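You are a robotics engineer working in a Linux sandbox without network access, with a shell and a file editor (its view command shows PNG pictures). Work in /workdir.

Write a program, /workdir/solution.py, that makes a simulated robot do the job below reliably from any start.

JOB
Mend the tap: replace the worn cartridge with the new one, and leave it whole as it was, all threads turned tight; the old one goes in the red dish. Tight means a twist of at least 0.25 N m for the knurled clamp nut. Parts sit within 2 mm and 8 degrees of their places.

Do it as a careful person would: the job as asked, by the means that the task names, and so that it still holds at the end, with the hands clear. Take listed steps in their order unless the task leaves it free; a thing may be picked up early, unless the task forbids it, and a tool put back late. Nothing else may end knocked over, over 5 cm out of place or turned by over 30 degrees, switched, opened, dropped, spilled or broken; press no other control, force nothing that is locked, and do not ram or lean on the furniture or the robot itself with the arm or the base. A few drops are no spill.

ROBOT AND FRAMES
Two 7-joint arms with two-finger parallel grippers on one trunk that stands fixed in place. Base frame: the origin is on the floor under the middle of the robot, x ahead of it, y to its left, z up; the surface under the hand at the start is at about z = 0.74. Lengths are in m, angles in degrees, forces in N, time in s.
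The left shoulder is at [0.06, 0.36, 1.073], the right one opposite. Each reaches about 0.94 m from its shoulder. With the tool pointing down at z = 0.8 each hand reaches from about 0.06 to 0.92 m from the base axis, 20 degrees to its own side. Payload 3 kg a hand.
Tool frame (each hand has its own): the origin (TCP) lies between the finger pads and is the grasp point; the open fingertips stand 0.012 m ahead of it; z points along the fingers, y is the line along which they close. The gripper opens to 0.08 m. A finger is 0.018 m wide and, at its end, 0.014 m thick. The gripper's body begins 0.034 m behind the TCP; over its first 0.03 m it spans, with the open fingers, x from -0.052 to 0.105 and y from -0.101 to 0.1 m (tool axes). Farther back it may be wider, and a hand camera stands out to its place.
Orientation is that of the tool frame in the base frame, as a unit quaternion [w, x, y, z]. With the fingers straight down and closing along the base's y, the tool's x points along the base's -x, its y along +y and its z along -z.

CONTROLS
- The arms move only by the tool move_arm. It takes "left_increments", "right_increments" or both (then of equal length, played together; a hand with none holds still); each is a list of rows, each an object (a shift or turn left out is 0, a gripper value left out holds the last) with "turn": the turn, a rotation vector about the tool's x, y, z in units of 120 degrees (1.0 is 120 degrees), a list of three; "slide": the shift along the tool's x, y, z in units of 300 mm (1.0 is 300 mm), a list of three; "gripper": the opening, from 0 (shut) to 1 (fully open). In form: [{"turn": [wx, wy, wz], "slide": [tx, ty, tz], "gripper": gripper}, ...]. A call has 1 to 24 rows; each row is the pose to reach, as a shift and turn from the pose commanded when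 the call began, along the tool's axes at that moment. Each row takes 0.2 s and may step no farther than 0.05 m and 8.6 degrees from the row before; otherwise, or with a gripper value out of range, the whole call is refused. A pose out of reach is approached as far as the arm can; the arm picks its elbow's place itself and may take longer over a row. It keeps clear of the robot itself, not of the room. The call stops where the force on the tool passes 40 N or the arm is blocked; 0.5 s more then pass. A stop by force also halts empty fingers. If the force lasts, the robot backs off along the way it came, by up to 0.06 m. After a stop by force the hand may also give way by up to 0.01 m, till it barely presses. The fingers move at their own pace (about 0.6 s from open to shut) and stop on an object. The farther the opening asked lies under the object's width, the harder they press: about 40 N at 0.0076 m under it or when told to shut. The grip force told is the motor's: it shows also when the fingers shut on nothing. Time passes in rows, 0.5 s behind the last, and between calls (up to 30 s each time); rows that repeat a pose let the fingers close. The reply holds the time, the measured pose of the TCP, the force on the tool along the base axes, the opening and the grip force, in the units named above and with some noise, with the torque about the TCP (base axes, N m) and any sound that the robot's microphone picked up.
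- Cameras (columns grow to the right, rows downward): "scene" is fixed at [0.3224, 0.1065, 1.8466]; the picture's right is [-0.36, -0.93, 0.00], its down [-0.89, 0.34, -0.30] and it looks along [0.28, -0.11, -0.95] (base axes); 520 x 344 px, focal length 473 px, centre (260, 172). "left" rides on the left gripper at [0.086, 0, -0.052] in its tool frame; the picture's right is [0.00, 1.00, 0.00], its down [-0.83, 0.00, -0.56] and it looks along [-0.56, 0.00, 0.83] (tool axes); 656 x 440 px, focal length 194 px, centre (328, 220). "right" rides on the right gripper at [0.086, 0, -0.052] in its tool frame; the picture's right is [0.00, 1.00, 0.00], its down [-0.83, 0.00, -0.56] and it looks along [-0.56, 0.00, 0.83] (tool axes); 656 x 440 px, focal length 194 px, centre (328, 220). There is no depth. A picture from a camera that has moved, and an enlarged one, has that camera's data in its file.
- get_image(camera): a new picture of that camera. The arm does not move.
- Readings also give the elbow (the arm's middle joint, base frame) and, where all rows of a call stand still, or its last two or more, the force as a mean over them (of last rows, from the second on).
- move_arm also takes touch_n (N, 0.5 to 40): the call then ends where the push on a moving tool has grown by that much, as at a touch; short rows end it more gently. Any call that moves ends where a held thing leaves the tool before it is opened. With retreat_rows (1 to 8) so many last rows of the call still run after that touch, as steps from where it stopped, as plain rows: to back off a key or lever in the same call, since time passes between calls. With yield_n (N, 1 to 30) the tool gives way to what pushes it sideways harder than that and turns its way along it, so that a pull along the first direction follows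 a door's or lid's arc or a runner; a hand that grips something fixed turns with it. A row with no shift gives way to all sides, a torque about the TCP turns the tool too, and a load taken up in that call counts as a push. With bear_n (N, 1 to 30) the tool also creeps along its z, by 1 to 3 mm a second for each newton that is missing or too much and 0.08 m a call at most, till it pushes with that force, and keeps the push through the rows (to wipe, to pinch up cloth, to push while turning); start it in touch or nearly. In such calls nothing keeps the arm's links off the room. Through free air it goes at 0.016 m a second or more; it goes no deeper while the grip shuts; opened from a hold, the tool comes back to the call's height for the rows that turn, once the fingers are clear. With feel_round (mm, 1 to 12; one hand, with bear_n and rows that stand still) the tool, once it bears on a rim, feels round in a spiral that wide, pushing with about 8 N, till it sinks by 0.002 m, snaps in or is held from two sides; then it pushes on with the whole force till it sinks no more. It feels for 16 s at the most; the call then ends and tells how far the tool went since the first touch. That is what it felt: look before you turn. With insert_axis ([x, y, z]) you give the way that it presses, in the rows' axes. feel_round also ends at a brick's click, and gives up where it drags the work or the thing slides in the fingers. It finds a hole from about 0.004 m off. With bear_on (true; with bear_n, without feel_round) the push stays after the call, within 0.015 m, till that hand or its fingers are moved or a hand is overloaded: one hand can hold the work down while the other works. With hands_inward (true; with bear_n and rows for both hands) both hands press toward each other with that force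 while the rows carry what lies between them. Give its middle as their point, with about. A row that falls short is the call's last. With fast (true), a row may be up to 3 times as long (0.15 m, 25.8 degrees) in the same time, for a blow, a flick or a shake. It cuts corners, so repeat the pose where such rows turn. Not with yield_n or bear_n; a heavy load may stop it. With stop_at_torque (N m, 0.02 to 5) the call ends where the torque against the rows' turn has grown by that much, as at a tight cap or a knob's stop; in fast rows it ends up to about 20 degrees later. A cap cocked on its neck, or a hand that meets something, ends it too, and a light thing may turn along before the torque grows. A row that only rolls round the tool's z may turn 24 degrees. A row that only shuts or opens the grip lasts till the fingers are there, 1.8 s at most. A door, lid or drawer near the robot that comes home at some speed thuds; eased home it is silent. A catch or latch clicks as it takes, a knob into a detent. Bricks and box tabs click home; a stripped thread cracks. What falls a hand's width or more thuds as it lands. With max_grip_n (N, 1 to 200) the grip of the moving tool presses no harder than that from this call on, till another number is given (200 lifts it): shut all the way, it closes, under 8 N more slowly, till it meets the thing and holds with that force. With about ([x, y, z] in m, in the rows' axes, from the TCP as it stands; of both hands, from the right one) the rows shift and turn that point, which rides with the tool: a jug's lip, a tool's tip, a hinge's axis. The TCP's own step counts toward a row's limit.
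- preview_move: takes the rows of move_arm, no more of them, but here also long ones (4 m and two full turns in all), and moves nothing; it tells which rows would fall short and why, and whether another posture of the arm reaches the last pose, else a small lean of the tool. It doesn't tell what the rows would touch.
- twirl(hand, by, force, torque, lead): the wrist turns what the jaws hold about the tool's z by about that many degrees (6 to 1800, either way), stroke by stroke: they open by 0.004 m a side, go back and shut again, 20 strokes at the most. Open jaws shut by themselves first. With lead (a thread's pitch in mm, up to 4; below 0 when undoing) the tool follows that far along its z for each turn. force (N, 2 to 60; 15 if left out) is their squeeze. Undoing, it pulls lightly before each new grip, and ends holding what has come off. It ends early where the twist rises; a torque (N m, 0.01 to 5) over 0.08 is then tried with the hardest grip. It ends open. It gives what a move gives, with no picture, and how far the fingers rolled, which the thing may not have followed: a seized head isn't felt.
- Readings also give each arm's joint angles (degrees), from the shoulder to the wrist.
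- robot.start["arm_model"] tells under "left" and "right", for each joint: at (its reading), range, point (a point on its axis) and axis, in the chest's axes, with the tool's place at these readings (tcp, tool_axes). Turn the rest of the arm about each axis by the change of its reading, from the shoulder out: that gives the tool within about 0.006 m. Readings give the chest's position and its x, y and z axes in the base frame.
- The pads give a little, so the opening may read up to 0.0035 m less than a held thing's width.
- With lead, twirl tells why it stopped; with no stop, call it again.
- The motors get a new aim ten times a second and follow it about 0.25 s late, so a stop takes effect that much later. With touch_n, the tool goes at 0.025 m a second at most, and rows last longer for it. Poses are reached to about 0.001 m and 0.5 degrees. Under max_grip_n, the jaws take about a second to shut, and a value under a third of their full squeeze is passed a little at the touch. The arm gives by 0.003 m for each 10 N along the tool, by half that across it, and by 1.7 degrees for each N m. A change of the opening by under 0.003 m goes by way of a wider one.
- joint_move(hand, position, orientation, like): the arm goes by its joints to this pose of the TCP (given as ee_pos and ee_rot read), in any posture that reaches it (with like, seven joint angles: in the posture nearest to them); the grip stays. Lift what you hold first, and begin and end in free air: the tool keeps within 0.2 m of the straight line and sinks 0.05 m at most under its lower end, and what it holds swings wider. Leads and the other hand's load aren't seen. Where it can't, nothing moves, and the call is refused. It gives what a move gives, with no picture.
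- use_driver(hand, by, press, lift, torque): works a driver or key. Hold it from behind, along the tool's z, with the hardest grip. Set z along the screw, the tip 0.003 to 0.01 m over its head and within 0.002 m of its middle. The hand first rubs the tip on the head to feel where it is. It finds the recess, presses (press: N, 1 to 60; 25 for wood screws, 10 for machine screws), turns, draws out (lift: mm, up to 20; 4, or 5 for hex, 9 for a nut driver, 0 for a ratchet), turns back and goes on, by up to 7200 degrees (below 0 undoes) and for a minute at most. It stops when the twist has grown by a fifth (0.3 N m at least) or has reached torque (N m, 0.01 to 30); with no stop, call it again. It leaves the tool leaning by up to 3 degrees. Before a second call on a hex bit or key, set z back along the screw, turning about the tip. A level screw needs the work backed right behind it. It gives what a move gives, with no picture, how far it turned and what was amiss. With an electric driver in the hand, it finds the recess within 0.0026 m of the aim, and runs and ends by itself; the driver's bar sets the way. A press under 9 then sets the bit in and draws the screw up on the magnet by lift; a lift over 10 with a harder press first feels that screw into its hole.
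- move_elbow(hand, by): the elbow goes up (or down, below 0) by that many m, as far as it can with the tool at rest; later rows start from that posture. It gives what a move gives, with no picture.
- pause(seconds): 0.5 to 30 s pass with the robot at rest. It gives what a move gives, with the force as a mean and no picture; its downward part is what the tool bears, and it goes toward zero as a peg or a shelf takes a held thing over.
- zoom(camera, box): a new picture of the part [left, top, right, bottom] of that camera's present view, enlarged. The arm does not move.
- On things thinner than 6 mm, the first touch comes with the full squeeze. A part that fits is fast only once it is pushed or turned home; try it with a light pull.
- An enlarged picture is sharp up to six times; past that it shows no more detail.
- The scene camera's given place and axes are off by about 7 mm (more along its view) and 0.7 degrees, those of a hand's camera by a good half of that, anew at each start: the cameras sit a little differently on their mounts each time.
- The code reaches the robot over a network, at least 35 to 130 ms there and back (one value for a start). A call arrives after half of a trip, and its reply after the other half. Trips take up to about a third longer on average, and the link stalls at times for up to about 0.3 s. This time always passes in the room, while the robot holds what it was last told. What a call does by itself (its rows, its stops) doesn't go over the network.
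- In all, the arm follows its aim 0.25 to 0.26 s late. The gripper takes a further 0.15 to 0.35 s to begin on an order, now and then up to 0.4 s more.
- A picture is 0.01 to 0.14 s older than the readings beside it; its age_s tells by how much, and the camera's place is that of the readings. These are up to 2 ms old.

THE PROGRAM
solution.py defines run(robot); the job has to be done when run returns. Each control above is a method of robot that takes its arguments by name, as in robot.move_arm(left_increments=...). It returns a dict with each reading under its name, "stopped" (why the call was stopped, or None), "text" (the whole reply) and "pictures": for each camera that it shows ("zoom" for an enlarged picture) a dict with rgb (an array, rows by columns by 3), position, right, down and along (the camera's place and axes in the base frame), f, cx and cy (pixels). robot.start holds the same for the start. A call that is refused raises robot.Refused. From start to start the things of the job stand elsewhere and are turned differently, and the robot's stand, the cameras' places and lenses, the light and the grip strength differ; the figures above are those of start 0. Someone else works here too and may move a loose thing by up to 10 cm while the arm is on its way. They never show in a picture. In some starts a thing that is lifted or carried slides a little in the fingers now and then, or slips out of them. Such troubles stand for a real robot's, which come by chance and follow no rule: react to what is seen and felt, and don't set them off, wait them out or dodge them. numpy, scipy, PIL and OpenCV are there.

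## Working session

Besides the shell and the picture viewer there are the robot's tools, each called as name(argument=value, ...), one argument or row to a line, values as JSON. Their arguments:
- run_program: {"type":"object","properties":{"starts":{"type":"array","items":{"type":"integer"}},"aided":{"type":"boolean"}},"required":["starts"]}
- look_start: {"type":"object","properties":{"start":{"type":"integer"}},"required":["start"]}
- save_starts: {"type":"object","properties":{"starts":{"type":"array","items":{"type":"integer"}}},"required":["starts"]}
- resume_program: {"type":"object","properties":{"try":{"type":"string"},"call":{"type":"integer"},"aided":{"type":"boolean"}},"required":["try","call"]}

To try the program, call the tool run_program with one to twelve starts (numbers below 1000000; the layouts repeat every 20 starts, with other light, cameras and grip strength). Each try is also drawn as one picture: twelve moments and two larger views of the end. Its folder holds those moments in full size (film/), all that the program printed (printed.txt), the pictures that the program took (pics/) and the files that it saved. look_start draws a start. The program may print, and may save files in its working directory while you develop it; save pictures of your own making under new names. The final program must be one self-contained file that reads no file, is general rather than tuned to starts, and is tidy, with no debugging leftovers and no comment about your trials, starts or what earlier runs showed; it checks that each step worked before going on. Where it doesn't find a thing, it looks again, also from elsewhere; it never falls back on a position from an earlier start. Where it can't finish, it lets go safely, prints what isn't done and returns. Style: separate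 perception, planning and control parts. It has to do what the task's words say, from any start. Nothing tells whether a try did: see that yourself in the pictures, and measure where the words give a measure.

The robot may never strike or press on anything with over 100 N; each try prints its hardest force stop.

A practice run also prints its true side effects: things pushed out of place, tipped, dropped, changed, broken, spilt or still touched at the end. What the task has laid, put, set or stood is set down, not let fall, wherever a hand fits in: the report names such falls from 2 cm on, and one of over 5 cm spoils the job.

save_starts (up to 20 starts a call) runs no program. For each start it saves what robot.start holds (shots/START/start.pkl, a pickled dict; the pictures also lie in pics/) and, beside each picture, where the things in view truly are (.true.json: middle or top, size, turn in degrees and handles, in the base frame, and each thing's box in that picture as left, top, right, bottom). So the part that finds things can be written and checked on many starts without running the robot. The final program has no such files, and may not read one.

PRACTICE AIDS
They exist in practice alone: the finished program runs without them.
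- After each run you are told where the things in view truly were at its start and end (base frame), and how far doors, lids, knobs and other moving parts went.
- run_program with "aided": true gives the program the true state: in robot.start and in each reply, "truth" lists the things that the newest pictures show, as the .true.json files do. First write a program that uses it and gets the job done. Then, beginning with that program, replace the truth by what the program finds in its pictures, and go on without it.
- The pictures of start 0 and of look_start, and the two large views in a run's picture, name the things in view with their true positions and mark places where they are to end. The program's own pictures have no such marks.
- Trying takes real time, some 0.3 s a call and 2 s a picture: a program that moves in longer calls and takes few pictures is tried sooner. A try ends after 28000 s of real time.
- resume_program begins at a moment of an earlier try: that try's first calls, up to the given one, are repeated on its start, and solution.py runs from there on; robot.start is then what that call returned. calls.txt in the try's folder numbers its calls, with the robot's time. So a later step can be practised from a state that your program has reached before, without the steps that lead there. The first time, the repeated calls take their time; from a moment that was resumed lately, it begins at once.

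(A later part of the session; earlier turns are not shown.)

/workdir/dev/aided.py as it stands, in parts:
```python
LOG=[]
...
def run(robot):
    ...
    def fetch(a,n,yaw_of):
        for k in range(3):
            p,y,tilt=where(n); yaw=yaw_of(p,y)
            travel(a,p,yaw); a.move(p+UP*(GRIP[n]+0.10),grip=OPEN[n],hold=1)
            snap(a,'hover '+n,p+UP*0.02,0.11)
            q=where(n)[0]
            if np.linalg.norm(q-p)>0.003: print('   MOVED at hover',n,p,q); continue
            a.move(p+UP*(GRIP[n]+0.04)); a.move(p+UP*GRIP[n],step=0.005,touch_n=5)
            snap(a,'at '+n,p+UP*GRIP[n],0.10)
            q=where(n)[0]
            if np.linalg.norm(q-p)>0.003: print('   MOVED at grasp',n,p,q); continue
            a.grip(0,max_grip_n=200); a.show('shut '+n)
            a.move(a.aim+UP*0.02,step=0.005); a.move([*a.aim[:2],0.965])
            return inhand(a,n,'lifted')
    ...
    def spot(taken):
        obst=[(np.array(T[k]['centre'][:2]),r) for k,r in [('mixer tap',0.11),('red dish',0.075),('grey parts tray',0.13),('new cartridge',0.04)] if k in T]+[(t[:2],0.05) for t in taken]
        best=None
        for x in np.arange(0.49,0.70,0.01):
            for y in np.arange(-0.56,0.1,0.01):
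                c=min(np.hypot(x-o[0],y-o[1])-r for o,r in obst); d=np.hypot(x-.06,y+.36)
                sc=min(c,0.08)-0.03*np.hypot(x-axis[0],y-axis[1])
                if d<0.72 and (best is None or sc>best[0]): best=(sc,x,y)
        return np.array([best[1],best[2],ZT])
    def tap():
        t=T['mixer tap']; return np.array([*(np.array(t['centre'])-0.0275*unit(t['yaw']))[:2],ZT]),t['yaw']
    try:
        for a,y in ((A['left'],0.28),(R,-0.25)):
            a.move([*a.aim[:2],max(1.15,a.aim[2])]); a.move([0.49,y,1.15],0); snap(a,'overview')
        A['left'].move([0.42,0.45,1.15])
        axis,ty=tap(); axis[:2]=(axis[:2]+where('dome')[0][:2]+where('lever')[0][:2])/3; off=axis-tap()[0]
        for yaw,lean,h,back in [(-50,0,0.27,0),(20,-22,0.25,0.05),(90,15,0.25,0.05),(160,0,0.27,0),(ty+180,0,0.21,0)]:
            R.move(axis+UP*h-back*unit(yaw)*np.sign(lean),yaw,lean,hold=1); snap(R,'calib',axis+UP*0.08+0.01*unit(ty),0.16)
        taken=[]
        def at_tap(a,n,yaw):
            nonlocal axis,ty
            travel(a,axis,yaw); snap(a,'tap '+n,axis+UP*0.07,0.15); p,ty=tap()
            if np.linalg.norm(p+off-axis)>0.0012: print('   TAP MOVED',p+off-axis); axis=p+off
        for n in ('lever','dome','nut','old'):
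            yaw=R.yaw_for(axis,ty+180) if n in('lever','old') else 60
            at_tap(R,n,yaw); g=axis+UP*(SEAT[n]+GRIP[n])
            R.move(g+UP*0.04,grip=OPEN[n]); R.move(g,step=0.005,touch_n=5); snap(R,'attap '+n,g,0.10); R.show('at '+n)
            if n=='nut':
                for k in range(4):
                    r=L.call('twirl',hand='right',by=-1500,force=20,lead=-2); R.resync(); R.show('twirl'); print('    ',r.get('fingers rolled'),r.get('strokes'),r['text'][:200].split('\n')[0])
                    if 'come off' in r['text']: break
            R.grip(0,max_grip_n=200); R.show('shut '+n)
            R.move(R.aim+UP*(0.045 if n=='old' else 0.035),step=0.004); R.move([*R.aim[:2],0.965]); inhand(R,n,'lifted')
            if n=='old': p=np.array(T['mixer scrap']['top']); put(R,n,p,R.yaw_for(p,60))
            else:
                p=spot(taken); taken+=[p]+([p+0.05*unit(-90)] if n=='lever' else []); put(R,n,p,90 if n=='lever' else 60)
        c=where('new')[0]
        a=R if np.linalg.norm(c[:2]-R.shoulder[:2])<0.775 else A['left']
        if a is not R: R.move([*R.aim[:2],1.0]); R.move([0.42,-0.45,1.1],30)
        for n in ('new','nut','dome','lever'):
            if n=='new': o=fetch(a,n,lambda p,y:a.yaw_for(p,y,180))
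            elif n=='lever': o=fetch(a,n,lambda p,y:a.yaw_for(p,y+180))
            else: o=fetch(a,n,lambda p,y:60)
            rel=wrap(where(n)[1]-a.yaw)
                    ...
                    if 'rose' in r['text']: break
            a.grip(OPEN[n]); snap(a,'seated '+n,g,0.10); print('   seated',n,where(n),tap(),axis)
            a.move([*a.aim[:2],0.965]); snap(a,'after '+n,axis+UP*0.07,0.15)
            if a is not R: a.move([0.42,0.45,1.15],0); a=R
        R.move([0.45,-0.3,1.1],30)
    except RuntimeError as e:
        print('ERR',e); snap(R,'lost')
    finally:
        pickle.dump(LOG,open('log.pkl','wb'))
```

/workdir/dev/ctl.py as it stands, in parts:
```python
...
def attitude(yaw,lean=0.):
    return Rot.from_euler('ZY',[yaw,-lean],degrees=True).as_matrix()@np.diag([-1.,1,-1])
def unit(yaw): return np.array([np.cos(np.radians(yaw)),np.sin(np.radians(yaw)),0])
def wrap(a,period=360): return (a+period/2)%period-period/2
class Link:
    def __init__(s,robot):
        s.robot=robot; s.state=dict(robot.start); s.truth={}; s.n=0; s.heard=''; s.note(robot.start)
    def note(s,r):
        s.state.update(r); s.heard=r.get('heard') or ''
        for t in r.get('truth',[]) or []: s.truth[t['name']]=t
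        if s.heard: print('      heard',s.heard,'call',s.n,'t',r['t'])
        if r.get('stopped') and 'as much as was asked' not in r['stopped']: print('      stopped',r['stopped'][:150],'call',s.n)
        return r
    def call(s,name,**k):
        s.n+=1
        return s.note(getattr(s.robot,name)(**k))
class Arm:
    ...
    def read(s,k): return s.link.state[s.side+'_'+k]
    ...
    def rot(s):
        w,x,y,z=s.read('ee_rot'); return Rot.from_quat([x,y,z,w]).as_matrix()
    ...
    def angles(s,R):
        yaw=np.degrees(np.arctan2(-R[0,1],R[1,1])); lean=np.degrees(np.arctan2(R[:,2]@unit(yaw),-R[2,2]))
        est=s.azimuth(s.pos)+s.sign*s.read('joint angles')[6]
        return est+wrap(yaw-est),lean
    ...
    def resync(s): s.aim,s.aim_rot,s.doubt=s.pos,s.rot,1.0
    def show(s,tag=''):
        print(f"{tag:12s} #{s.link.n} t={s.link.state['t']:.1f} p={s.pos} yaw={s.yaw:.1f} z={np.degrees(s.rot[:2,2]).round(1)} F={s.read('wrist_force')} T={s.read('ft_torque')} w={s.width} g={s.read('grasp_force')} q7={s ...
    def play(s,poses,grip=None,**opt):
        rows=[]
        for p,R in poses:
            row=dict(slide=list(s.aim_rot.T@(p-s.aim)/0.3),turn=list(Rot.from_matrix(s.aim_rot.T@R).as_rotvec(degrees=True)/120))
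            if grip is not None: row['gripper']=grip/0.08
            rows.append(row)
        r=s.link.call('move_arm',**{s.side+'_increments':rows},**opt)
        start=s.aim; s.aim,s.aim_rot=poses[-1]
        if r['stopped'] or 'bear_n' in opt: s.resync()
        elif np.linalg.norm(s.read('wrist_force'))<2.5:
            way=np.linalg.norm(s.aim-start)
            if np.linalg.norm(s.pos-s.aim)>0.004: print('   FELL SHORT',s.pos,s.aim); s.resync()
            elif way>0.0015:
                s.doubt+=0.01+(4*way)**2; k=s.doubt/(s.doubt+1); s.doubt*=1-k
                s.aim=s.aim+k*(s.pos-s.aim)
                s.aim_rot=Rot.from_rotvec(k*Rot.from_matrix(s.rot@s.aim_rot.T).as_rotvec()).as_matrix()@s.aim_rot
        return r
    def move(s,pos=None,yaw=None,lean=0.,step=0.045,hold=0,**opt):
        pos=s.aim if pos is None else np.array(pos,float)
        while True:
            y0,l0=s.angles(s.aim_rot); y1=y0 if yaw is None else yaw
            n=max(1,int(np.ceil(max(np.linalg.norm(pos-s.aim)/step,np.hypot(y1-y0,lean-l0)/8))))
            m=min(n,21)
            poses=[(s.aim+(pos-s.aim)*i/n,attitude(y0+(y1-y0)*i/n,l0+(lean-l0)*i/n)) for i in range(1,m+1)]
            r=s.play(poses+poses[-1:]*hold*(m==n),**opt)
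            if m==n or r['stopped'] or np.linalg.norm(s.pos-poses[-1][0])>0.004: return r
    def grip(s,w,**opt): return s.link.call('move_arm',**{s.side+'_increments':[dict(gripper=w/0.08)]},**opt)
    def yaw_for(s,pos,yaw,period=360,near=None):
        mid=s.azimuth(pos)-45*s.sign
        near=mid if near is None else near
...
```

```bash
cd /workdir; cut -c1-700 runs/025_start2/printed.txt
```

```text
 n=6 hold=0 dt=1.8 [-1.6 -1.3 -4. ] [ 0.1 -0.1  0. ] | [-1.5 -1.1 -3.9] [0. 0. 0.] elbow [0.139, -0.3507, 1.3902] [4.8, -0.5, 2.1, 137.0, 0.0, 43.5, 6.9] ["right joints allow a turn about the tool's z of: [110.0, -210.0]"]
 n=15 hold=0 dt=3.5 [-0.7  1.5  0.5] [-0.2  0.3  0.2] | [-0.7  1.   0.3] [-0.2  0.1 -0.1] elbow [0.3088, -0.2553, 1.2553] [16.5, 41.7, 20.8, 75.1, -15.1, 66.0, -81.3] ["right joints allow a turn about the tool's z of: [220.0, -140.0]"]
 n=19 hold=0 dt=4.3 [-0.9 -0.  -0.6] [ 0.1 -0.4 -0. ] | [-0.5  0.4 -0.7] [ 0.1 -0.3  0.2] elbow [0.0987, -0.3715, 1.3979] [-7.7, -7.8, -3.9, 145.1, -0.6, 42.5, 18.7] ["right joints allow a turn about the tool's z of: [100.0, -230.0]"]
 n=4 hold=0 dt=1.3 [-1.   2.6 -0.1] [ 0.1 -0.1  0.2] | [-1.2  2.5 -0.5] [ 0.1 -0.3  0.2] elbow [0.2289, -0.3874, 1.3494] [-7.9, 17.0, -2.8, 146.6, 3.2, 16.2, 16.2] ["right joints allow a turn about the tool's z of: [150.0, -270.0]"]
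 n=4 hold=0 dt=1.3 [-0.6  0.6  3.3] [ 0.1 -0.3  0.2] | [-0.6  0.6  3.5] [ 0.1 -0.3  0.2] elbow [0.0943, -0.3734, 1.398] [-7.1, -8.3, -4.5, 144.9, -0.8, 43.2, 18.9] ["right joints allow a turn about the tool's z of: [100.0, -230.0]"]
 n=12 hold=0 dt=2.9 [-3.  -0.4  3.1] [-0.  -0.2  0.1] | [-3.3 -0.   2.3] [ 0.1 -0.1  0. ] elbow [0.3016, -0.2505, 1.2625] [19.0, 40.2, 17.0, 76.6, -12.0, 64.8, -22.7] ["right joints allow a turn about the tool's z of: [150.0, -200.0]"]
 n=20 hold=0 dt=4.5 [ 0.1 -0.1  0.7] [ 0.1 -0.2  0.2] | [-0.1  0.2  0.6] [ 0.  -0.1 -0. ] elbow [0.3314, -0.2911, 1.2416] [3.0, 47.5, 41.7, 74.6, -31.6, 69.3, -173.8] ["right joints allow a turn about the tool's z of: [310.0, -40.0]"]
 n=20 hold=0 dt=4.6 [-0.4 -0.2  2.1] [ 0.3 -0.1 -0.2] | [-0.2  0.   2.1] [ 0.3  0.  -0.1] elbow [0.0784, -0.3266, 1.3957] [-18.0, -11.5, 27.6, 147.1, 8.1, 43.3, -56.7] ["right joints allow a turn about the tool's z of: [210.0, -150.0]"]
 n=4 hold=0 dt=1.3 [-1.1 -2.1 -1.3] [0.3 0.  0. ] | [-1.2 -2.1 -1.6] [0.3 0.  0. ] elbow [0.2308, -0.3807, 1.3492] [-17.8, 17.6, 22.2, 148.2, -22.7, 16.6, -34.6] ["right joints allow a turn about the tool's z of: [220.0, -200.0]"]
 n=4 hold=0 dt=1.4 [-2.1  2.6 -0.4] [ 0.1 -0.1  0. ] | [-2.   2.5 -0.4] [0. 0. 0.] elbow [0.0804, -0.3175, 1.397] [-23.3, -12.1, 33.4, 147.4, 9.8, 43.1, -57.7] ["right joints allow a turn about the tool's z of: [210.0, -150.0]"]
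 n=5 hold=0 dt=1.5 [-2.7  2.7 -0.6] [-0.2  0.3  0.2] | [-2.1  1.9 -1.8] [-0.1  0.1  0.2] elbow [0.1363, -0.3224, 1.387] [-12.3, 0.5, 39.5, 134.9, 21.5, 29.6, -50.3] ["right joints allow a turn about the tool's z of: [160.0, -150.0]"]
 n=8 hold=2 dt=2.5 [ 1.1 -1.  -0.7] [ 0.1  0.2 -0.1] | [ 1.1 -0.8 -0.6] [ 0.1  0.2 -0.1] elbow [0.1414, -0.3482, 1.3883] [-22.6, -0.4, 29.5, 136.2, 0.4, 44.3, 6.7] ["right joints allow a turn about the tool's z of: [110.0, -210.0]"]
 n=16 hold=2 dt=4.1 [-0.8  0.5 -1.2] [0.2 0.  0.1] | [-0.8  0.3 -1.1] [0.2 0.  0.1] elbow [0.3325, -0.2903, 1.2408] [2.4, 47.9, 42.6, 74.7, -32.3, 69.4, -73.5] ["right joints allow a turn about the tool's z of: [210.0, -140.0]"]
 n=19 hold=2 dt=4.7 [ 3.1  0.9 -0.2] [-0.1  0.1 -0.1] | [ 3.1  0.9 -0.1] [-0.2  0.2 -0. ] elbow [0.1043, -0.3523, 1.3939] [-35.8, -7.9, 24.6, 144.1, 4.6, 43.3, 15.3] ["right joints allow a turn about the tool's z of: [140.0, -220.0]"]
 n=4 hold=2 dt=1.7 [-0.2  2.9 -2.9] [-0.2  0.2 -0. ] | [-0.2  2.9 -2.9] [-0.2  0.2 -0. ] elbow [0.2218, -0.4366, 1.3468] [-34.3, 18.9, 19.4, 145.5, -20.9, 17.9, 34.1] ["right joints allow a turn about the tool's z of: [150.0, -270.0]"]
 n=4 hold=2 dt=1.7 [0.9 1.4 1.1] [-0.2  0.2 -0. ] | [0.9 1.4 1. ] [-0.2  0.2 -0. ] elbow [0.1018, -0.3476, 1.3975] [-39.3, -8.7, 28.2, 144.5, 5.8, 43.5, 14.4] ["right joints allow a turn about the tool's z of: [140.0, -220.0]"]
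 n=12 hold=2 dt=4.1 [ 0.5 -1.   0.9] [-0.1 -0.1 -0.1] | [ 0.4 -1.1  0.7] [-0.1 -0.1 -0.1] elbow [0.3316, -0.2887, 1.2421] [3.8, 47.1, 40.3, 74.3, -30.5, 69.4, -14.3] ["right joints allow a turn about the tool's z of: [140.0, -200.0]"]
 n=20 hold=2 dt=5.7 [1.  0.8 0. ] [ 0.1 -0.2  0.1] | [ 0.9  0.9 -0.1] [ 0.1 -0.2  0.1] elbow [0.3567, -0.3216, 1.2062] [-6.8, 58.4, 62.4, 72.7, -50.8, 77.1, -166.8] ["right joints allow a turn about the tool's z of: [300.0, -40.0]"]
 n=20 hold=2 dt=4.9 [-0.2 -1.   1.4] [ 0.1 -0.2 -0.3] | [-0.1 -1.   1.3] [ 0.1 -0.1 -0.1] elbow [0.1035, -0.4557, 1.3817] [-109.5, 20.9, 117.7, 146.3, -25.7, 46.6, -31.8] ["right joints allow a turn about the tool's z of: [160.0, -200.0]"]
 n=4 hold=2 dt=2.1 [-0.3  3.2 -2.4] [0.  0.2 0. ] | [-0.2  3.2 -2.4] [0.  0.2 0. ] elbow [0.1994, -0.2306, 1.3329] [-119.7, -24.3, 137.3, 145.3, 45.9, 23.0, -83.3] ["right joints allow a turn about the tool's z of: [220.0, -140.0]"]
 n=4 hold=2 dt=2.0 [-0.2 -0.9  1.7] [ 0.1  0.1 -0.1] | [-0.1 -0.7  1.6] [ 0.1  0.1 -0.1] elbow [0.1059, -0.4636, 1.3814] [-107.7, 21.9, 116.1, 146.0, -26.9, 47.4, -30.9] ["right joints allow a turn about the tool's z of: [160.0, -200.0]"]
 n=5 hold=2 dt=2.0 [ 0.3  0.5 -0.7] [ 0.2 -0.1 -0. ] | [ 0.2  0.3 -0.7] [ 0.2 -0.1 -0. ] elbow [0.1643, -0.373, 1.3827] [-61.7, 10.3, 88.2, 135.4, 2.5, 27.6, -37.1] ["right joints allow a turn about the tool's z of: [160.0, -220.0]"]
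t: 89.5
left_ee_pos: [0.4995, 0.2793, 1.182]
left_ee_rot: [0.0, 0.0, 1.0, 0.0]
left_wrist_force: [-0.1, -0.3, 0.3]
left_mean force: [0.33, -0.16, 0.07]
left_ft_torque: [0.0, 0.01, -0.01]
left_gripper_width: 0.0799
left_grasp_force: 0.1
left_joint angles: [3.3, -20.7, 6.1, 124.0, 2.2, 76.7, 8.5]
left_elbow: [0.0245, 0.3523, 1.3972]
right_ee_pos: [0.5502, -0.0997, 0.9993]
right_ee_rot: [0.152, -0.492, 0.853, 0.088]
right_wrist_force: [0.0, -0.4, 0.3]
right_mean force: [-0.05, -0.01, 0.07]
right_ft_torque: [0.01, 0.02, -0.02]
right_gripper_width: 0.0802
right_grasp_force: 0.1
right_joint angles: [-61.7, 10.3, 88.2, 135.4, 2.5, 27.6, -37.1]
right_elbow: [0.1643, -0.373, 1.3827]
chest position: [-0.0001, -0.0001, 1.073]
chest axes: [[1.0, 0.0, 0.0], [0.0, 1.0, 0.0], [0.0, 0.0, 1.0]]
{'stopped': None, 'text': 'right hand would fall short: row 2 (row 2: the arm is stretched; short by 0.266 m and 0.0 degrees; no clear posture reaches the last pose from here)', 'right hand would fall short': 'row 2 (row 2: the arm is stretched; short by 0.266 m and 0.0 degrees; no clear posture reaches the last pose from here)', 'truth': [{'name': 'mixer tap', 'centre': [0.71, -0.006, 0.798], 'size': [0.185, 0.11, 0.117], 'yaw': -58.0, 'tilt': 0, 'foot_top_z': [0.74, 0.857]}, {'name': 'new cartridge', 'centre': [0.667, 0.37, 0.78], 'size': [0.035, 0.035, 0.073], 'yaw': -98.0, 'tilt': 0, 'foot_top_z': [0.744, 0.817]}, {'name': 'chrome dome cover', 'centre': [0.696, 0.017, 0.859], 'size': [0.
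```

```bash
cd /workdir; python - <<'E'
s=open('dev/ctl.py').read()
a=s.index("        elif np.linalg.norm(s.read('wrist_force'))<2.5:"); b=s.index("    def grip(")
s=s[:a]+'''        elif np.linalg.norm(s.read('wrist_force'))<2.5:
            way=np.linalg.norm(s.aim-start); s.doubt+=(4*way)**2
            e=s.pos-s.aim; ERR.append((way,s.doubt,gentle,*e,*Rot.from_matrix(s.rot@s.aim_rot.T).as_rotvec(degrees=True)))
            if np.linalg.norm(e)>0.008: print('   FELL SHORT',s.pos,s.aim); s.resync()
            elif way>0.0015 and gentle:
                s.doubt+=0.01; k=s.doubt/(s.doubt+1); s.doubt*=1-k
                s.aim=s.aim+k*e
                s.aim_rot=Rot.from_rotvec(k*Rot.from_matrix(s.rot@s.aim_rot.T).as_rotvec()).as_matrix()@s.aim_rot
        return r
    def move(s,pos=None,yaw=None,lean=0.,step=0.045,hold=0,**opt):
        pos=s.aim if pos is None else np.array(pos,float)
        while True:
            y0,l0=s.angles(s.aim_rot); y1=y0 if yaw is None else yaw
            d=max(np.linalg.norm(pos-s.aim),np.hypot(y1-y0,lean-l0)*step/8,1e-6)
            n=int(np.ceil(d/step)); m=min(n,20); f=[i/n for i in range(1,m+1)]
            if m==n: f=f[:-1]+[1-r/d for r in (0.02,0.008,0.002) if r<0.7*d/n]+[1]*(1+hold)
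            poses=[(s.aim+(pos-s.aim)*t,attitude(y0+(y1-y0)*t,l0+(lean-l0)*t)) for t in f]
            r=s.play(poses,gentle=m==n,**opt)
            if m==n or r['stopped'] or np.linalg.norm(s.pos-poses[-1][0])>0.008: return r
'''+s[b:]
s=s.replace("def play(s,poses,grip=None,**opt)","def play(s,poses,grip=None,gentle=False,**opt)").replace("class Link:","ERR=[]\nclass Link:")
s=s.replace("""q7={s.read('joint angles')[6]}")""","""q={np.round(s.read('joint angles')).astype(int)[[0,1,2,6]]}")""")
open('dev/ctl.py','w').write(s)
s=open('dev/aided.py').read()
s=s.replace("""                sc=min(c,0.08)""","""                if 'tap leaflet' in T:
                    t=T['tap leaflet']; v=np.array([x,y,0])-t['centre']; c=min(c,np.hypot(max(0,abs(v@unit(t['yaw']))-0.21),max(0,abs(v@unit(t['yaw']+90))-0.097))-0.09)
                c=min(c,np.hypot(x-axis[0]-0.07*unit(ty)[0],y-axis[1]-0.07*unit(ty)[1])-0.10)
                sc=min(c,0.08)""").replace("np.arange(0.49,0.70,0.01)","np.arange(0.49,0.78,0.01)")
a=s.index("            for k in range(3):\n                if a.pos[2]<g[2]"); b=s.index("            if n=='nut':\n                for k in range(4):\n                    r=L.call('twirl',hand='right',by=1500")
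s=s[:a]+'''            if a.pos[2]>g[2]+(0.0085 if n=='nut' else 0.002) or (n=='lever' and 'snap' not in L.heard):
                r=a.play([(a.aim,a.aim_rot)]*3,bear_n=8,feel_round=3); a.show('  feel '+n); print('      gap',((a.pos-g)*1000).round(1),r['stopped'])
'''+s[b:]
s=s.replace("pickle.dump(LOG,open('log.pkl','wb'))","pickle.dump(LOG,open('log.pkl','wb')); np.save('err.npy',np.array(ERR))")
s=s.replace("p=spot(taken); taken+=[p]+([p+0.05*unit(-90)] if n=='lever' else [])","p=spot(taken); print('spot',p); taken+=[p]+([p+0.05*unit(-90)] if n=='lever' else [])")
s=s.replace("(-50,0,0.27,0),(20,-22,0.25,0.05)","(-50,0,0.27,0),(20,-18,0.25,0.03)")
open('dev/aided.py','w').write(s)
E
cat dev/ctl.py dev/aided.py > solution.py
```

```text
(no output)
```

run_program(
  starts=[3,4,5,6,7,8],
  aided=true,
)

```text
start 3: the program ran to its end; ended at 62 s after 45 calls; force stops 0; side effects: mixer worn is still touched; picture: runs/026_start3/film.png
truly, at the start (base frame, m): mixer tap middle [0.604, -0.035, 0.798], turned -130.0 degrees; new cartridge middle [0.566, 0.241, 0.78], turned 132.0 degrees; chrome dome cover middle [0.622, -0.014, 0.859], turned -130.0 degrees; tap lever middle [0.6, -0.041, 0.892], turned -130.0 degrees; mixer scrap top [0.542, -0.284, 0.744], turned -114.0 degrees; red dish middle [0.542, -0.284, 0.751], turned -114.0 degrees; grey parts tray middle [0.578, 0.251, 0.746], turned -65.0 degrees
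truly, at the end (base frame, m): mixer tap middle [0.616, -0.027, 0.864], turned -120.0 degrees; new cartridge middle [0.566, 0.241, 0.78], turned 132.0 degrees; chrome dome cover middle [0.624, -0.011, 0.928], turned -122.0 degrees; knurled clamp nut middle [0.625, -0.011, 0.924], turned -120.0 degrees; tap lever middle [0.65, -0.435, 0.758], turned -90.0 degrees; worn cartridge middle [0.625, -0.011, 0.925], turned -120.0 degrees; mixer scrap top [0.542, -0.284, 0.744], turned -114.0 degrees; tap leaflet middle [0.888, -0.09, 0.873], turned -87.0 degrees; grey parts tray middle [0.578, 0.251, 0.746], turned -65.0 degrees; red dish middle [0.542, -0.284, 0.751], turned -114.0 degrees
at lever     #23 t=30.3 p=[ 0.6219 -0.014   0.8905] yaw=49.9 z=[ 0.  -0.1] F=[-0.9, -0.4, 0.0] T=[-0.02, 0.0, 0.02] w=0.07 g=0.0 q=[ 5 36 30 -4]
shut lever   #24 t=32.0 p=[ 0.622  -0.0142  0.8906] yaw=49.9 z=[ 0.  -0.1] F=[-0.1, 1.0, 0.6] T=[-0.04, 0.0, -0.01] w=0.0417 g=29.6 q=[ 5 36 30 -4]
      heard pop call 25 t 34.5
   held lever lifted: off [ 0.6  0.2 16.6] yaw -179.9 tilt 0 w 0.0417
spot [ 0.65 -0.4   0.74]
   held lever low: off [ 0.4 -0.  16.8] yaw -179.7 tilt 0 w 0.0417
down lever   #31 t=43.5 p=[ 0.65   -0.4002  0.7566] yaw=90.2 z=[-0.2 -0. ] F=[-0.4, 1.0, -0.1] T=[0.03, 0.01, -0.01] w=0.0417 g=30.2 q=[-26  41  20 -76]
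   put lever (array([ 0.65  , -0.4005,  0.74  ]), -90.0, 0)
at dome      #40 t=55.0 p=[ 0.6222 -0.0142  0.8604] yaw=59.9 z=[-0.2 -0.1] F=[0.7, 0.8, 0.5] T=[-0.01, 0.02, 0.03] w=0.08 g=0.0 q=[  6  39  29 -14]
shut dome    #41 t=56.7 p=[ 0.6223 -0.0142  0.8604] yaw=59.9 z=[-0.2 -0.1] F=[0.5, -0.5, 0.1] T=[-0.02, 0.01, 0.02] w=0.0545 g=30.2 q=[  6  39  29 -14]
   held dome lifted: off [-3.5  0.7 53.8] yaw 178.0 tilt 9 w 0.0091
ERR lost

start 4: the program ran to its end; ended at 486 s after 184 calls; force stops 0; side effects: none; picture: runs/026_start4/film.png
truly, at the start (base frame, m): mixer tap middle [0.574, -0.135, 0.798], turned -108.0 degrees; new cartridge middle [0.649, 0.149, 0.78], turned 89.0 degrees; chrome dome cover middle [0.583, -0.108, 0.859], turned -108.0 degrees; tap lever middle [0.572, -0.141, 0.892], turned -108.0 degrees; mixer scrap top [0.617, -0.324, 0.744], turned -98.0 degrees; grey parts tray middle [0.624, 0.135, 0.746], turned -122.0 degrees; red dish middle [0.617, -0.324, 0.751], turned -98.0 degrees
truly, at the end (base frame, m): mixer tap middle [0.574, -0.135, 0.798], turned -108.0 degrees; new cartridge middle [0.582, -0.108, 0.856], turned 73.0 degrees; chrome dome cover middle [0.582, -0.109, 0.859], turned -110.0 degrees; tap lever middle [0.572, -0.141, 0.892], turned -108.0 degrees; worn cartridge middle [0.618, -0.322, 0.78], turned -111.0 degrees; mixer scrap top [0.617, -0.324, 0.744], turned -98.0 degrees; red dish middle [0.617, -0.324, 0.751], turned -98.0 degrees
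0.582, -0.108,  0.848]), -94.0, 0) (array([ 0.5825, -0.1088,  0.74  ]), -108.0) [ 0.5827 -0.1083  0.74  ]
   MOVED at grasp dome [ 0.489 -0.421  0.74 ] [ 0.522 -0.515  0.74 ]
shut dome    #148 t=422.3 p=[ 0.5215 -0.5153  0.7539] yaw=59.8 z=[0.  0.2] F=[0.3, -0.1, 0.5] T=[-0.02, -0.02, 0.02] w=0.0544 g=32.6 q=[ -2  30 -13 -96]
   held dome lifted: off [-1.1  0.3 13.5] yaw -170.8 tilt 0 w 0.0544
   held dome above: off [-0.8  0.2 14.3] yaw -170.1 tilt 0 w 0.0544
over dome    #155 t=431.4 p=[ 0.5835 -0.1088  0.9109] yaw=60.1 z=[-0.1 -0.2] F=[0.0, -0.3, 0.6] T=[0.02, 0.02, 0.0] w=0.0544 g=32.2 q=[ 31  18  -5 -36]
   held dome over: off [-1.  -0.  13.9] yaw -170.1 tilt 0 w 0.0544
touch dome   #157 t=435.0 p=[ 0.5822 -0.109   0.8738] yaw=60.1 z=[0.2 0.3] F=[-0.5, 0.6, 0.0] T=[-0.02, -0.02, 0.03] w=0.0544 g=31.8 q=[ 30  22  -4 -36]
      gap [-0.5 -0.7 12.5]
  feel dome  #158 t=453.0 p=[ 0.5813 -0.1092  0.8606] yaw=60.0 z=[ 0.3 -0.1] F=[4.2, 2.0, 4.6] T=[0.0, 0.15, 0.01] w=0.0544 g=31.8 q=[ 29  23  -4 -36]
      gap [-1.4 -0.9 -0.7] None
   seated dome (array([ 0.582, -0.109,  0.847]), -110.0, 0) (array([ 0.5825, -0.1088,  0.74  ]), -108.0) [ 0.5827 -0.1083  0.74  ]
shut lever   #169 t=467.5 p=[ 0.7713 -0.3709  0.7565] yaw=90.1 z=[-0.2 -0.2] F=[-0.4, -0.6, -0.4] T=[-0.02, -0.02, -0.01] w=0.0417 g=32.1 q=[  3  54  -5 -94]
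   held lever lifted: off [ 0.  -0.  16.6] yaw 179.9 tilt 0 w 0.0417
   held lever above: off [-0.3 -0.4 17.1] yaw 179.8 tilt 0 w 0.0417
over lever   #176 t=476.1 p=[ 0.5844 -0.1102  0.9157] yaw=72.2 z=[-0.  -0.2] F=[0.4, 0.1, -1.1] T=[-0.02, 0.02, 0.02] w=0.0417 g=31.8 q=[ 28  17  -3 -47]
   held lever over: off [-0.1 -0.2 16.7] yaw 179.8 tilt 0 w 0.0417
touch lever  #178 t=478.0 p=[ 0.5823 -0.1088  0.907 ] yaw=72.2 z=[-0.  -0.2] F=[-0.1, -0.8, -0.7] T=[0.02, -0.03, 0.02] w=0.0417 g=32.3 q=[ 28  18  -2 -47]
      gap [-0.4 -0.5 15.9]
      heard snap call 179 t 480.5
      stopped stopped in row 3 (right hand): it sank and bears again, or is held from two sides; the commanded pose is now the measured one call 179
  feel lever #179 t=480.5 p=[ 0.5824 -0.1084  0.8904] yaw=72.2 z=[-0.2 -0.1] F=[0.4, 0.3, -0.9] T=[0.0, 0.01, 0.05] w=0.0417 g=31.4 q=[ 28  20  -2 -47]
      gap [-0.3 -0.1 -0.7] stopped in row 3 (right hand): it sank and bears again, or is held from two sides; the commanded pose is now the measured one
   seated lever (array([ 0.5827, -0.1082,  0.874 ]), -108.0, 0) (array([ 0.5825, -0.1088,  0.74  ]), -108.0) [ 0.5827 -0.1083  0.74  ]

start 5: the program ran to its end; ended at 451 s after 177 calls; force stops 0; side effects: none; picture: runs/026_start5/film.png
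truly, at the start (base frame, m): mixer tap middle [0.464, -0.036, 0.798], turned -42.0 degrees; new cartridge middle [0.47, 0.427, 0.777], turned -142.0 degrees; chrome dome cover middle [0.443, -0.017, 0.859], turned -42.0 degrees; tap lever middle [0.469, -0.04, 0.892], turned -42.0 degrees; mixer scrap top [0.484, -0.218, 0.744], turned -94.0 degrees; grey parts tray middle [0.502, 0.237, 0.746], turned -65.0 degrees; red dish middle [0.484, -0.218, 0.751], turned -94.0 degrees
truly, at the end (base frame, m): mixer tap middle [0.463, -0.036, 0.798], turned -42.0 degrees; new cartridge middle [0.443, -0.017, 0.856], turned 140.0 degrees; chrome dome cover middle [0.443, -0.018, 0.859], turned -43.0 degrees; tap lever middle [0.468, -0.04, 0.892], turned -42.0 degrees; worn cartridge middle [0.485, -0.219, 0.78], turned -121.0 degrees; mixer scrap top [0.484, -0.217, 0.744], turned -94.0 degrees; red dish middle [0.484, -0.217, 0.751], turned -94.0 degrees
2, 0.02] w=0.0544 g=35.8 q=[-142  -61  133  -95]
   held dome lifted: off [ 1.1  0.  15.5] yaw -102.1 tilt 0 w 0.0544
   held dome above: off [ 1.6  0.  16.1] yaw -102.0 tilt 0 w 0.0544
over dome    #148 t=400.7 p=[ 0.4429 -0.0167  0.914 ] yaw=60.0 z=[0.  0.2] F=[0.7, 0.0, -0.1] T=[0.02, 0.03, -0.04] w=0.0544 g=35.9 q=[-62 -36 103 -50]
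   held dome over: off [ 1.6  0.1 16. ] yaw -102.0 tilt 0 w 0.0544
touch dome   #150 t=404.3 p=[ 0.4442 -0.016   0.8753] yaw=60.0 z=[0. 0.] F=[-0.2, -0.2, -0.9] T=[0.0, 0.03, 0.01] w=0.0544 g=35.9 q=[-67 -39 110 -54]
      gap [ 0.1 -0.1 12.2]
      stopped stopped in row 3 (right hand): it sank and bears again, or is held from two sides; the commanded pose is now the measured one call 151
  feel dome  #151 t=415.5 p=[ 0.4436 -0.017   0.8623] yaw=58.6 z=[-0.1  0.1] F=[0.8, 1.8, 0.5] T=[-0.01, 0.0, 0.04] w=0.0544 g=35.7 q=[-69 -40 112 -53]
      gap [-0.5 -1.1 -0.8] stopped in row 3 (right hand): it sank and bears again, or is held from two sides; the commanded pose is now the measured one
   seated dome (array([ 0.443, -0.018,  0.847]), -43.0, 0) (array([ 0.4436, -0.0176,  0.74  ]), -42.0) [ 0.4433 -0.0172  0.74  ]
shut lever   #162 t=429.7 p=[ 0.5803 -0.34    0.7577] yaw=90.1 z=[-0.2 -0. ] F=[0.0, 0.1, -0.7] T=[0.0, 0.0, -0.02] w=0.0417 g=36.1 q=[-132  -42  139 -126]
   held lever lifted: off [ 0.1  0.1 17.6] yaw 179.9 tilt 0 w 0.0417
   held lever above: off [ 0.5 -0.3 17.8] yaw -179.9 tilt 0 w 0.0417
over lever   #169 t=438.4 p=[ 0.4437 -0.0174  0.9159] yaw=137.9 z=[-0.  -0.1] F=[0.4, -0.7, -0.8] T=[0.03, 0.03, -0.03] w=0.0417 g=36.3 q=[ -71  -21  113 -116]
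   held lever over: off [ 0.8 -0.1 17.9] yaw -179.9 tilt 0 w 0.0417
touch lever  #171 t=439.9 p=[ 0.4442 -0.0165  0.9092] yaw=137.9 z=[0.  0.1] F=[-0.2, 0.0, 0.4] T=[-0.02, 0.05, 0.01] w=0.0417 g=36.1 q=[ -72  -22  115 -117]
      gap [ 0.9  0.7 17.4]
      heard snap call 172 t 443.4
      stopped stopped in row 3 (right hand): it sank and bears again, or is held from two sides; the commanded pose is now the measured one call 172
  feel lever #172 t=443.4 p=[ 0.4424 -0.017   0.8919] yaw=137.9 z=[ 0.1 -0.1] F=[1.5, 1.1, -1.4] T=[-0.03, -0.04, 0.05] w=0.0417 g=35.6 q=[ -75  -24  118 -119]
      gap [-0.9  0.2  0.1] stopped in row 3 (right hand): it sank and bears again, or is held from two sides; the commanded pose is now the measured one
   seated lever (array([ 0.4424, -0.0169,  0.874 ]), -42.0, 0) (array([ 0.4426, -0.0176,  0.74  ]), -42.0) [ 0.4433 -0.0172  0.74  ]

start 6: the program ran to its end; ended at 430 s after 174 calls; force stops 0; side effects: none; picture: runs/026_start6/film.png
truly, at the start (base frame, m): mixer tap middle [0.606, -0.14, 0.798], turned -90.0 degrees; new cartridge middle [0.727, 0.149, 0.78], turned 143.0 degrees; chrome dome cover middle [0.606, -0.112, 0.859], turned -90.0 degrees; tap lever middle [0.606, -0.146, 0.892], turned -90.0 degrees; mixer scrap top [0.729, -0.359, 0.744], turned -97.0 degrees; grey parts tray middle [0.659, 0.109, 0.746], turned -107.0 degrees
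truly, at the end (base frame, m): mixer tap middle [0.606, -0.14, 0.798], turned -90.0 degrees; new cartridge middle [0.606, -0.112, 0.856], turned 90.0 degrees; chrome dome cover middle [0.607, -0.112, 0.859], turned -87.0 degrees; tap lever middle [0.606, -0.146, 0.892], turned -90.0 degrees; worn cartridge middle [0.729, -0.359, 0.78], turned -115.0 degrees; mixer scrap top [0.729, -0.359, 0.744], turned -97.0 degrees
0.0485 g=35.7 q=[ -3  23  29 -25]
   held nut over: off [ 0.5 -0.3 14.3] yaw 30.0 tilt 0 w 0.0485
touch nut    #127 t=276.8 p=[ 0.6062 -0.1119  0.8689] yaw=60.0 z=[ 0.1 -0.1] F=[0.5, -0.3, 0.0] T=[0.04, 0.05, 0.0] w=0.0485 g=35.8 q=[ -1  28  26 -23]
      gap [0.2 0.1 5.5]
twirl        #128 t=345.4 p=[ 0.6062 -0.1122  0.8626] yaw=-110.7 z=[-0.5  0.2] F=[-0.6, 0.1, 0.1] T=[0.0, 0.0, 0.0] w=0.0737 g=0.0 q=[ 55  30 -32 119]
     1070.0 7 t: 345.4
      stopped the twist at the wrist rose to the torque asked for call 129
twirl        #129 t=370.6 p=[ 0.6065 -0.1119  0.8625] yaw=29.4 z=[-0.1 -0. ] F=[0.3, 0.2, 0.0] T=[-0.01, -0.03, -0.01] w=0.0739 g=0.0 q=[29 26 -4 -7]
     21.0 2 t: 370.6
   seated nut (array([ 0.606, -0.112,  0.848]), 78.0, 0) (array([ 0.606 , -0.1125,  0.74  ]), -90.0) [ 0.606 -0.112  0.74 ]
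shut dome    #140 t=385.1 p=[ 0.5996 -0.4488  0.7543] yaw=59.9 z=[ 0.  -0.3] F=[-0.9, 0.6, 0.2] T=[-0.02, -0.01, 0.06] w=0.0547 g=36.2 q=[  2  34 -10 -79]
   held dome lifted: off [-0.5 -0.2 14.2] yaw -146.9 tilt 0 w 0.0547
   held dome above: off [ 0.2 -0.5 14.8] yaw -146.9 tilt 1 w 0.0547
over dome    #147 t=394.1 p=[ 0.6064 -0.1118  0.9114] yaw=59.9 z=[-0.   0.3] F=[-0.1, 0.2, 0.4] T=[0.03, -0.03, 0.01] w=0.0547 g=35.8 q=[ 27  20  -3 -37]
   held dome over: off [ 0.4  0.2 14.4] yaw -146.9 tilt 1 w 0.0547
touch dome   #149 t=398.7 p=[ 0.6066 -0.1122  0.8614] yaw=59.9 z=[0.1 0.1] F=[0.2, -0.5, -0.3] T=[0.02, 0.02, 0.03] w=0.0547 g=35.8 q=[ 27  26  -2 -37]
      gap [ 0.6 -0.2 -0.4]
   seated dome (array([ 0.607, -0.112,  0.847]), -87.0, 0) (array([ 0.606 , -0.1125,  0.74  ]), -90.0) [ 0.606 -0.112  0.74 ]
shut lever   #160 t=413.0 p=[ 0.4894 -0.3203  0.7569] yaw=90.0 z=[-0.1 -0.1] F=[-0.2, 1.4, 0.2] T=[-0.02, 0.01, 0.0] w=0.0418 g=36.7 q=[ 11  24  -4 -92]
   held lever lifted: off [-0.1  0.1 17.5] yaw -180.0 tilt 0 w 0.0418
   held lever above: off [-0.1 -0.  17.5] yaw -180.0 tilt 0 w 0.0418
over lever   #167 t=421.5 p=[ 0.6061 -0.113   0.9173] yaw=90.0 z=[-0.1 -0.1] F=[-0.2, -0.3, -0.7] T=[-0.02, -0.01, 0.02] w=0.0418 g=35.8 q=[ 26  20  -1 -66]
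   held lever over: off [ 0.5  0.1 17.3] yaw -180.0 tilt 0 w 0.0418
      heard snap call 169 t 424.4
touch lever  #169 t=424.4 p=[ 0.6062 -0.1115  0.891 ] yaw=90.0 z=[-0.1 -0.2] F=[-0.2, 0.8, -1.3] T=[-0.04, 0.17, -0.02] w=0.0418 g=36.3 q=[ 27  23  -3 -67]
      gap [ 0.2  0.5 -0.5]
   seated lever (array([ 0.606 , -0.1115,  0.874 ]), -90.0, 0) (array([ 0.606 , -0.1125,  0.74  ]), -90.0) [ 0.606 -0.112  0.74 ]

start 7: the program ran to its end; ended at 455 s after 175 calls; force stops 0; side effects: none; picture: runs/026_start7/film.png
truly, at the start (base frame, m): mixer tap middle [0.575, -0.013, 0.798], turned -62.0 degrees; new cartridge middle [0.514, 0.362, 0.777], turned -127.0 degrees; chrome dome cover middle [0.562, 0.012, 0.859], turned -62.0 degrees; tap lever middle [0.578, -0.019, 0.892], turned -62.0 degrees; mixer scrap top [0.674, -0.252, 0.744], turned -60.0 degrees; red dish middle [0.674, -0.252, 0.751], turned -60.0 degrees; grey parts tray middle [0.659, 0.312, 0.746], turned -93.0 degrees
truly, at the end (base frame, m): mixer tap middle [0.574, -0.013, 0.798], turned -64.0 degrees; new cartridge middle [0.561, 0.011, 0.856], turned -64.0 degrees; chrome dome cover middle [0.562, 0.011, 0.859], turned -63.0 degrees; tap lever middle [0.576, -0.019, 0.892], turned -64.0 degrees; worn cartridge middle [0.673, -0.251, 0.78], turned -120.0 degrees; mixer scrap top [0.674, -0.252, 0.744], turned -60.0 degrees; red dish middle [0.674, -0.252, 0.751], turned -60.0 degrees
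0 7 t: 338.9
      stopped the twist at the wrist rose to the torque asked for call 129
twirl        #129 t=393.1 p=[0.5618 0.0115 0.8624] yaw=178.9 z=[ 0.9 -0.1] F=[-0.9, 0.4, 0.2] T=[-0.01, -0.01, -0.02] w=0.0731 g=0.1 q=[  27   29   10 -136]
     250.0 5 t: 393.1
   seated nut (array([0.561, 0.012, 0.848]), 104.0, 0) (array([0.5619, 0.0117, 0.74  ]), -64.0) [0.562  0.0116 0.74  ]
shut dome    #140 t=408.8 p=[ 0.5597 -0.3605  0.7539] yaw=60.3 z=[-0.1  0.1] F=[0.2, -0.2, -0.4] T=[-0.01, 0.01, 0.0] w=0.0547 g=30.5 q=[  6  30  -4 -67]
   held dome lifted: off [-0.9  0.2 14.1] yaw -123.3 tilt 0 w 0.0547
   held dome above: off [-0.4 -0.3 13.9] yaw -123.3 tilt 0 w 0.0547
over dome    #147 t=417.7 p=[0.5617 0.0117 0.9103] yaw=60.3 z=[-0.2  0.1] F=[1.0, -1.1, -0.2] T=[0.03, -0.01, -0.02] w=0.0547 g=30.8 q=[ 32  24   5 -22]
   held dome over: off [-0.4 -0.2 14.3] yaw -123.3 tilt 0 w 0.0547
touch dome   #149 t=422.3 p=[0.5615 0.0108 0.8608] yaw=60.3 z=[-0.1  0.1] F=[-1.1, -1.1, 0.5] T=[0.02, 0.03, -0.02] w=0.0547 g=30.9 q=[ 32  29   5 -21]
      gap [-0.5 -0.8 -0.1]
   seated dome (array([0.562, 0.011, 0.847]), -63.0, 0) (array([0.5619, 0.0117, 0.74  ]), -64.0) [0.562  0.0116 0.74  ]
shut lever   #160 t=436.0 p=[ 0.4906 -0.2004  0.757 ] yaw=89.5 z=[ 0.2 -0. ] F=[1.1, -0.4, 0.0] T=[0.0, -0.03, 0.02] w=0.0418 g=31.0 q=[ 20  26   0 -68]
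   held lever lifted: off [ 1.5  0.5 17.1] yaw 179.5 tilt 0 w 0.0418
   held lever above: off [ 1.5 -0.2 17.5] yaw 179.6 tilt 0 w 0.0418
over lever   #167 t=444.1 p=[0.5618 0.0135 0.9162] yaw=116.2 z=[-0.1 -0.1] F=[-0.4, -0.4, -1.4] T=[-0.01, 0.02, 0.02] w=0.0418 g=30.7 q=[ 29  24   8 -77]
   held lever over: off [ 1.4  0.6 17.2] yaw 179.8 tilt 0 w 0.0418
touch lever  #169 t=445.8 p=[0.5608 0.0126 0.9069] yaw=116.2 z=[-0.1 -0.2] F=[0.8, -0.6, -1.1] T=[-0.02, 0.0, -0.02] w=0.0418 g=31.4 q=[ 29  25   8 -76]
      gap [-0.4 -0.3 15.4]
      heard snap call 170 t 448.3
      stopped stopped in row 3 (right hand): it sank and bears again, or is held from two sides; the commanded pose is now the measured one call 170
  feel lever #170 t=448.3 p=[0.5607 0.0128 0.8911] yaw=116.4 z=[ 0.  -0.2] F=[0.7, -0.4, 0.6] T=[-0.01, -0.1, -0.04] w=0.0418 g=31.1 q=[ 29  26   8 -76]
      gap [-0.5 -0.1 -0.4] stopped in row 3 (right hand): it sank and bears again, or is held from two sides; the commanded pose is now the measured one
   seated lever (array([0.5609, 0.012 , 0.874 ]), -64.0, 0) (array([0.5619, 0.0117, 0.74  ]), -64.0) [0.562  0.0116 0.74  ]

start 8: the program ran to its end; ended at 227 s after 100 calls; force stops 0; side effects: none; picture: runs/026_start8/film.png
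truly, at the start (base frame, m): mixer tap middle [0.597, -0.147, 0.798], turned -132.0 degrees; new cartridge middle [0.741, 0.006, 0.777], turned 69.0 degrees; chrome dome cover middle [0.615, -0.127, 0.859], turned -132.0 degrees; tap lever middle [0.592, -0.152, 0.892], turned -132.0 degrees; mixer scrap top [0.575, -0.34, 0.744], turned -81.0 degrees; grey parts tray middle [0.629, 0.194, 0.746], turned -125.0 degrees; red dish middle [0.575, -0.34, 0.751], turned -81.0 degrees; tap leaflet middle [0.899, 0.012, 0.873], turned -84.0 degrees
truly, at the end (base frame, m): mixer tap middle [0.597, -0.147, 0.798], turned -132.0 degrees; new cartridge middle [0.734, -0.088, 0.758], turned -128.0 degrees; chrome dome cover middle [0.731, -0.351, 0.752], turned -132.0 degrees; knurled clamp nut middle [0.659, -0.47, 0.747], turned 45.0 degrees; tap lever middle [0.491, -0.024, 0.758], turned -90.0 degrees; mixer scrap top [0.575, -0.34, 0.744], turned -81.0 degrees; tap leaflet middle [0.899, 0.012, 0.873], turned -84.0 degrees; grey parts tray middle [0.629, 0.194, 0.746], turned -125.0 degrees; red dish middle [0.575, -0.34, 0.751], turned -81.0 degrees
25]
   held dome lifted: off [-0.1 -0.2 14.1] yaw 168.2 tilt 0 w 0.0548
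spot [ 0.73 -0.35  0.74]
   held dome low: off [ 0.4  0.2 14.1] yaw 168.0 tilt 0 w 0.0548
down dome    #48 t=67.5 p=[ 0.7313 -0.3508  0.7543] yaw=60.0 z=[-0.   0.3] F=[0.2, -0.3, 0.1] T=[-0.02, 0.0, 0.0] w=0.0548 g=27.1 q=[-14  50  16 -48]
   put dome (array([ 0.731, -0.351,  0.74 ]), -132.0, 0)
at nut       #57 t=78.6 p=[ 0.6152 -0.1261  0.862 ] yaw=60.3 z=[-0.1  0.1] F=[0.3, -0.1, -0.1] T=[-0.04, 0.02, 0.03] w=0.0746 g=0.1 q=[ -2  29  25 -25]
twirl        #58 t=147.9 p=[ 0.6155 -0.1265  0.8678] yaw=250.5 z=[-0.1  0.1] F=[-0.3, 0.2, 0.5] T=[-0.01, 0.0, 0.0] w=0.0723 g=0.1 q=[ -26   39   52 -201]
     -910.0 6 t: 147.9
      stopped it has come off its thread and is still held call 59
twirl        #59 t=168.0 p=[ 0.6154 -0.1272  0.8732] yaw=250.8 z=[-0.1 -0.1] F=[-0.5, -0.7, -0.7] T=[0.0, -0.02, -0.01] w=0.0471 g=16.4 q=[ -26   38   52 -202]
     -180.0 2 t: 168.0
shut nut     #60 t=169.3 p=[ 0.6154 -0.1269  0.8743] yaw=250.8 z=[-0.1 -0.1] F=[-0.3, -0.5, -0.5] T=[-0.01, 0.03, -0.01] w=0.047 g=26.2 q=[ -26   38   52 -202]
   held nut lifted: off [ 0.2 -0.2 18. ] yaw -14.8 tilt 0 w 0.0469
spot [ 0.66 -0.47  0.74]
   held nut low: off [ 0.  -0.2 17.4] yaw -14.9 tilt 0 w 0.0469
down nut     #68 t=184.1 p=[ 0.6595 -0.47    0.7573] yaw=59.9 z=[0.1 0.1] F=[-0.7, 0.2, 0.0] T=[-0.03, -0.02, -0.01] w=0.0469 g=26.4 q=[-29  42  18 -54]
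   put nut (array([ 0.659, -0.47 ,  0.74 ]), 45.0, 0)
at old       #77 t=195.5 p=[ 0.6149 -0.1268  0.8723] yaw=48.1 z=[-0.   0.1] F=[0.4, 0.1, -0.3] T=[-0.04, -0.01, 0.0] w=0.0598 g=0.0 q=[ -7  29  31 -11]
shut old     #78 t=196.9 p=[ 0.6149 -0.1268  0.8723] yaw=48.1 z=[-0.   0.1] F=[0.4, -0.5, 0.6] T=[0.01, 0.04, 0.06] w=0.0238 g=27.2 q=[ -7  29  31 -11]
   held old lifted: off [ 0.6 -0.1 52.9] yaw 173.9 tilt 0 w 0.0237
   held old low: off [ 0.2  0.6 53.3] yaw 168.3 tilt 1 w 0.0235
down old     #85 t=207.8 p=[ 0.5752 -0.3404  0.7972] yaw=59.7 z=[ 0.1 -0.1] F=[0.2, 0.5, -0.4] T=[0.04, 0.02, 0.02] w=0.0235 g=26.7 q=[-22  26  22 -41]
   put old (array([ 0.575, -0.34 ,  0.744]), -132.0, 0)
shut new     #96 t=222.7 p=[0.7411 0.0059 0.7925] yaw=69.5 z=[0.  0.2] F=[0.8, 0.6, 1.0] T=[0.01, 0.0, -0.01] w=0.0241 g=27.0 q=[ 13  66  26 -30]
      heard thud call 98 t 226.8
      stopped stopped in row 7 (right hand): the held thing left the tool; the commanded pose is now the measured one call 98
   held new lifted: off [ 87.3 -27.  230.6] yaw 162.6 tilt 90 w 0.0003
ERR lost
```

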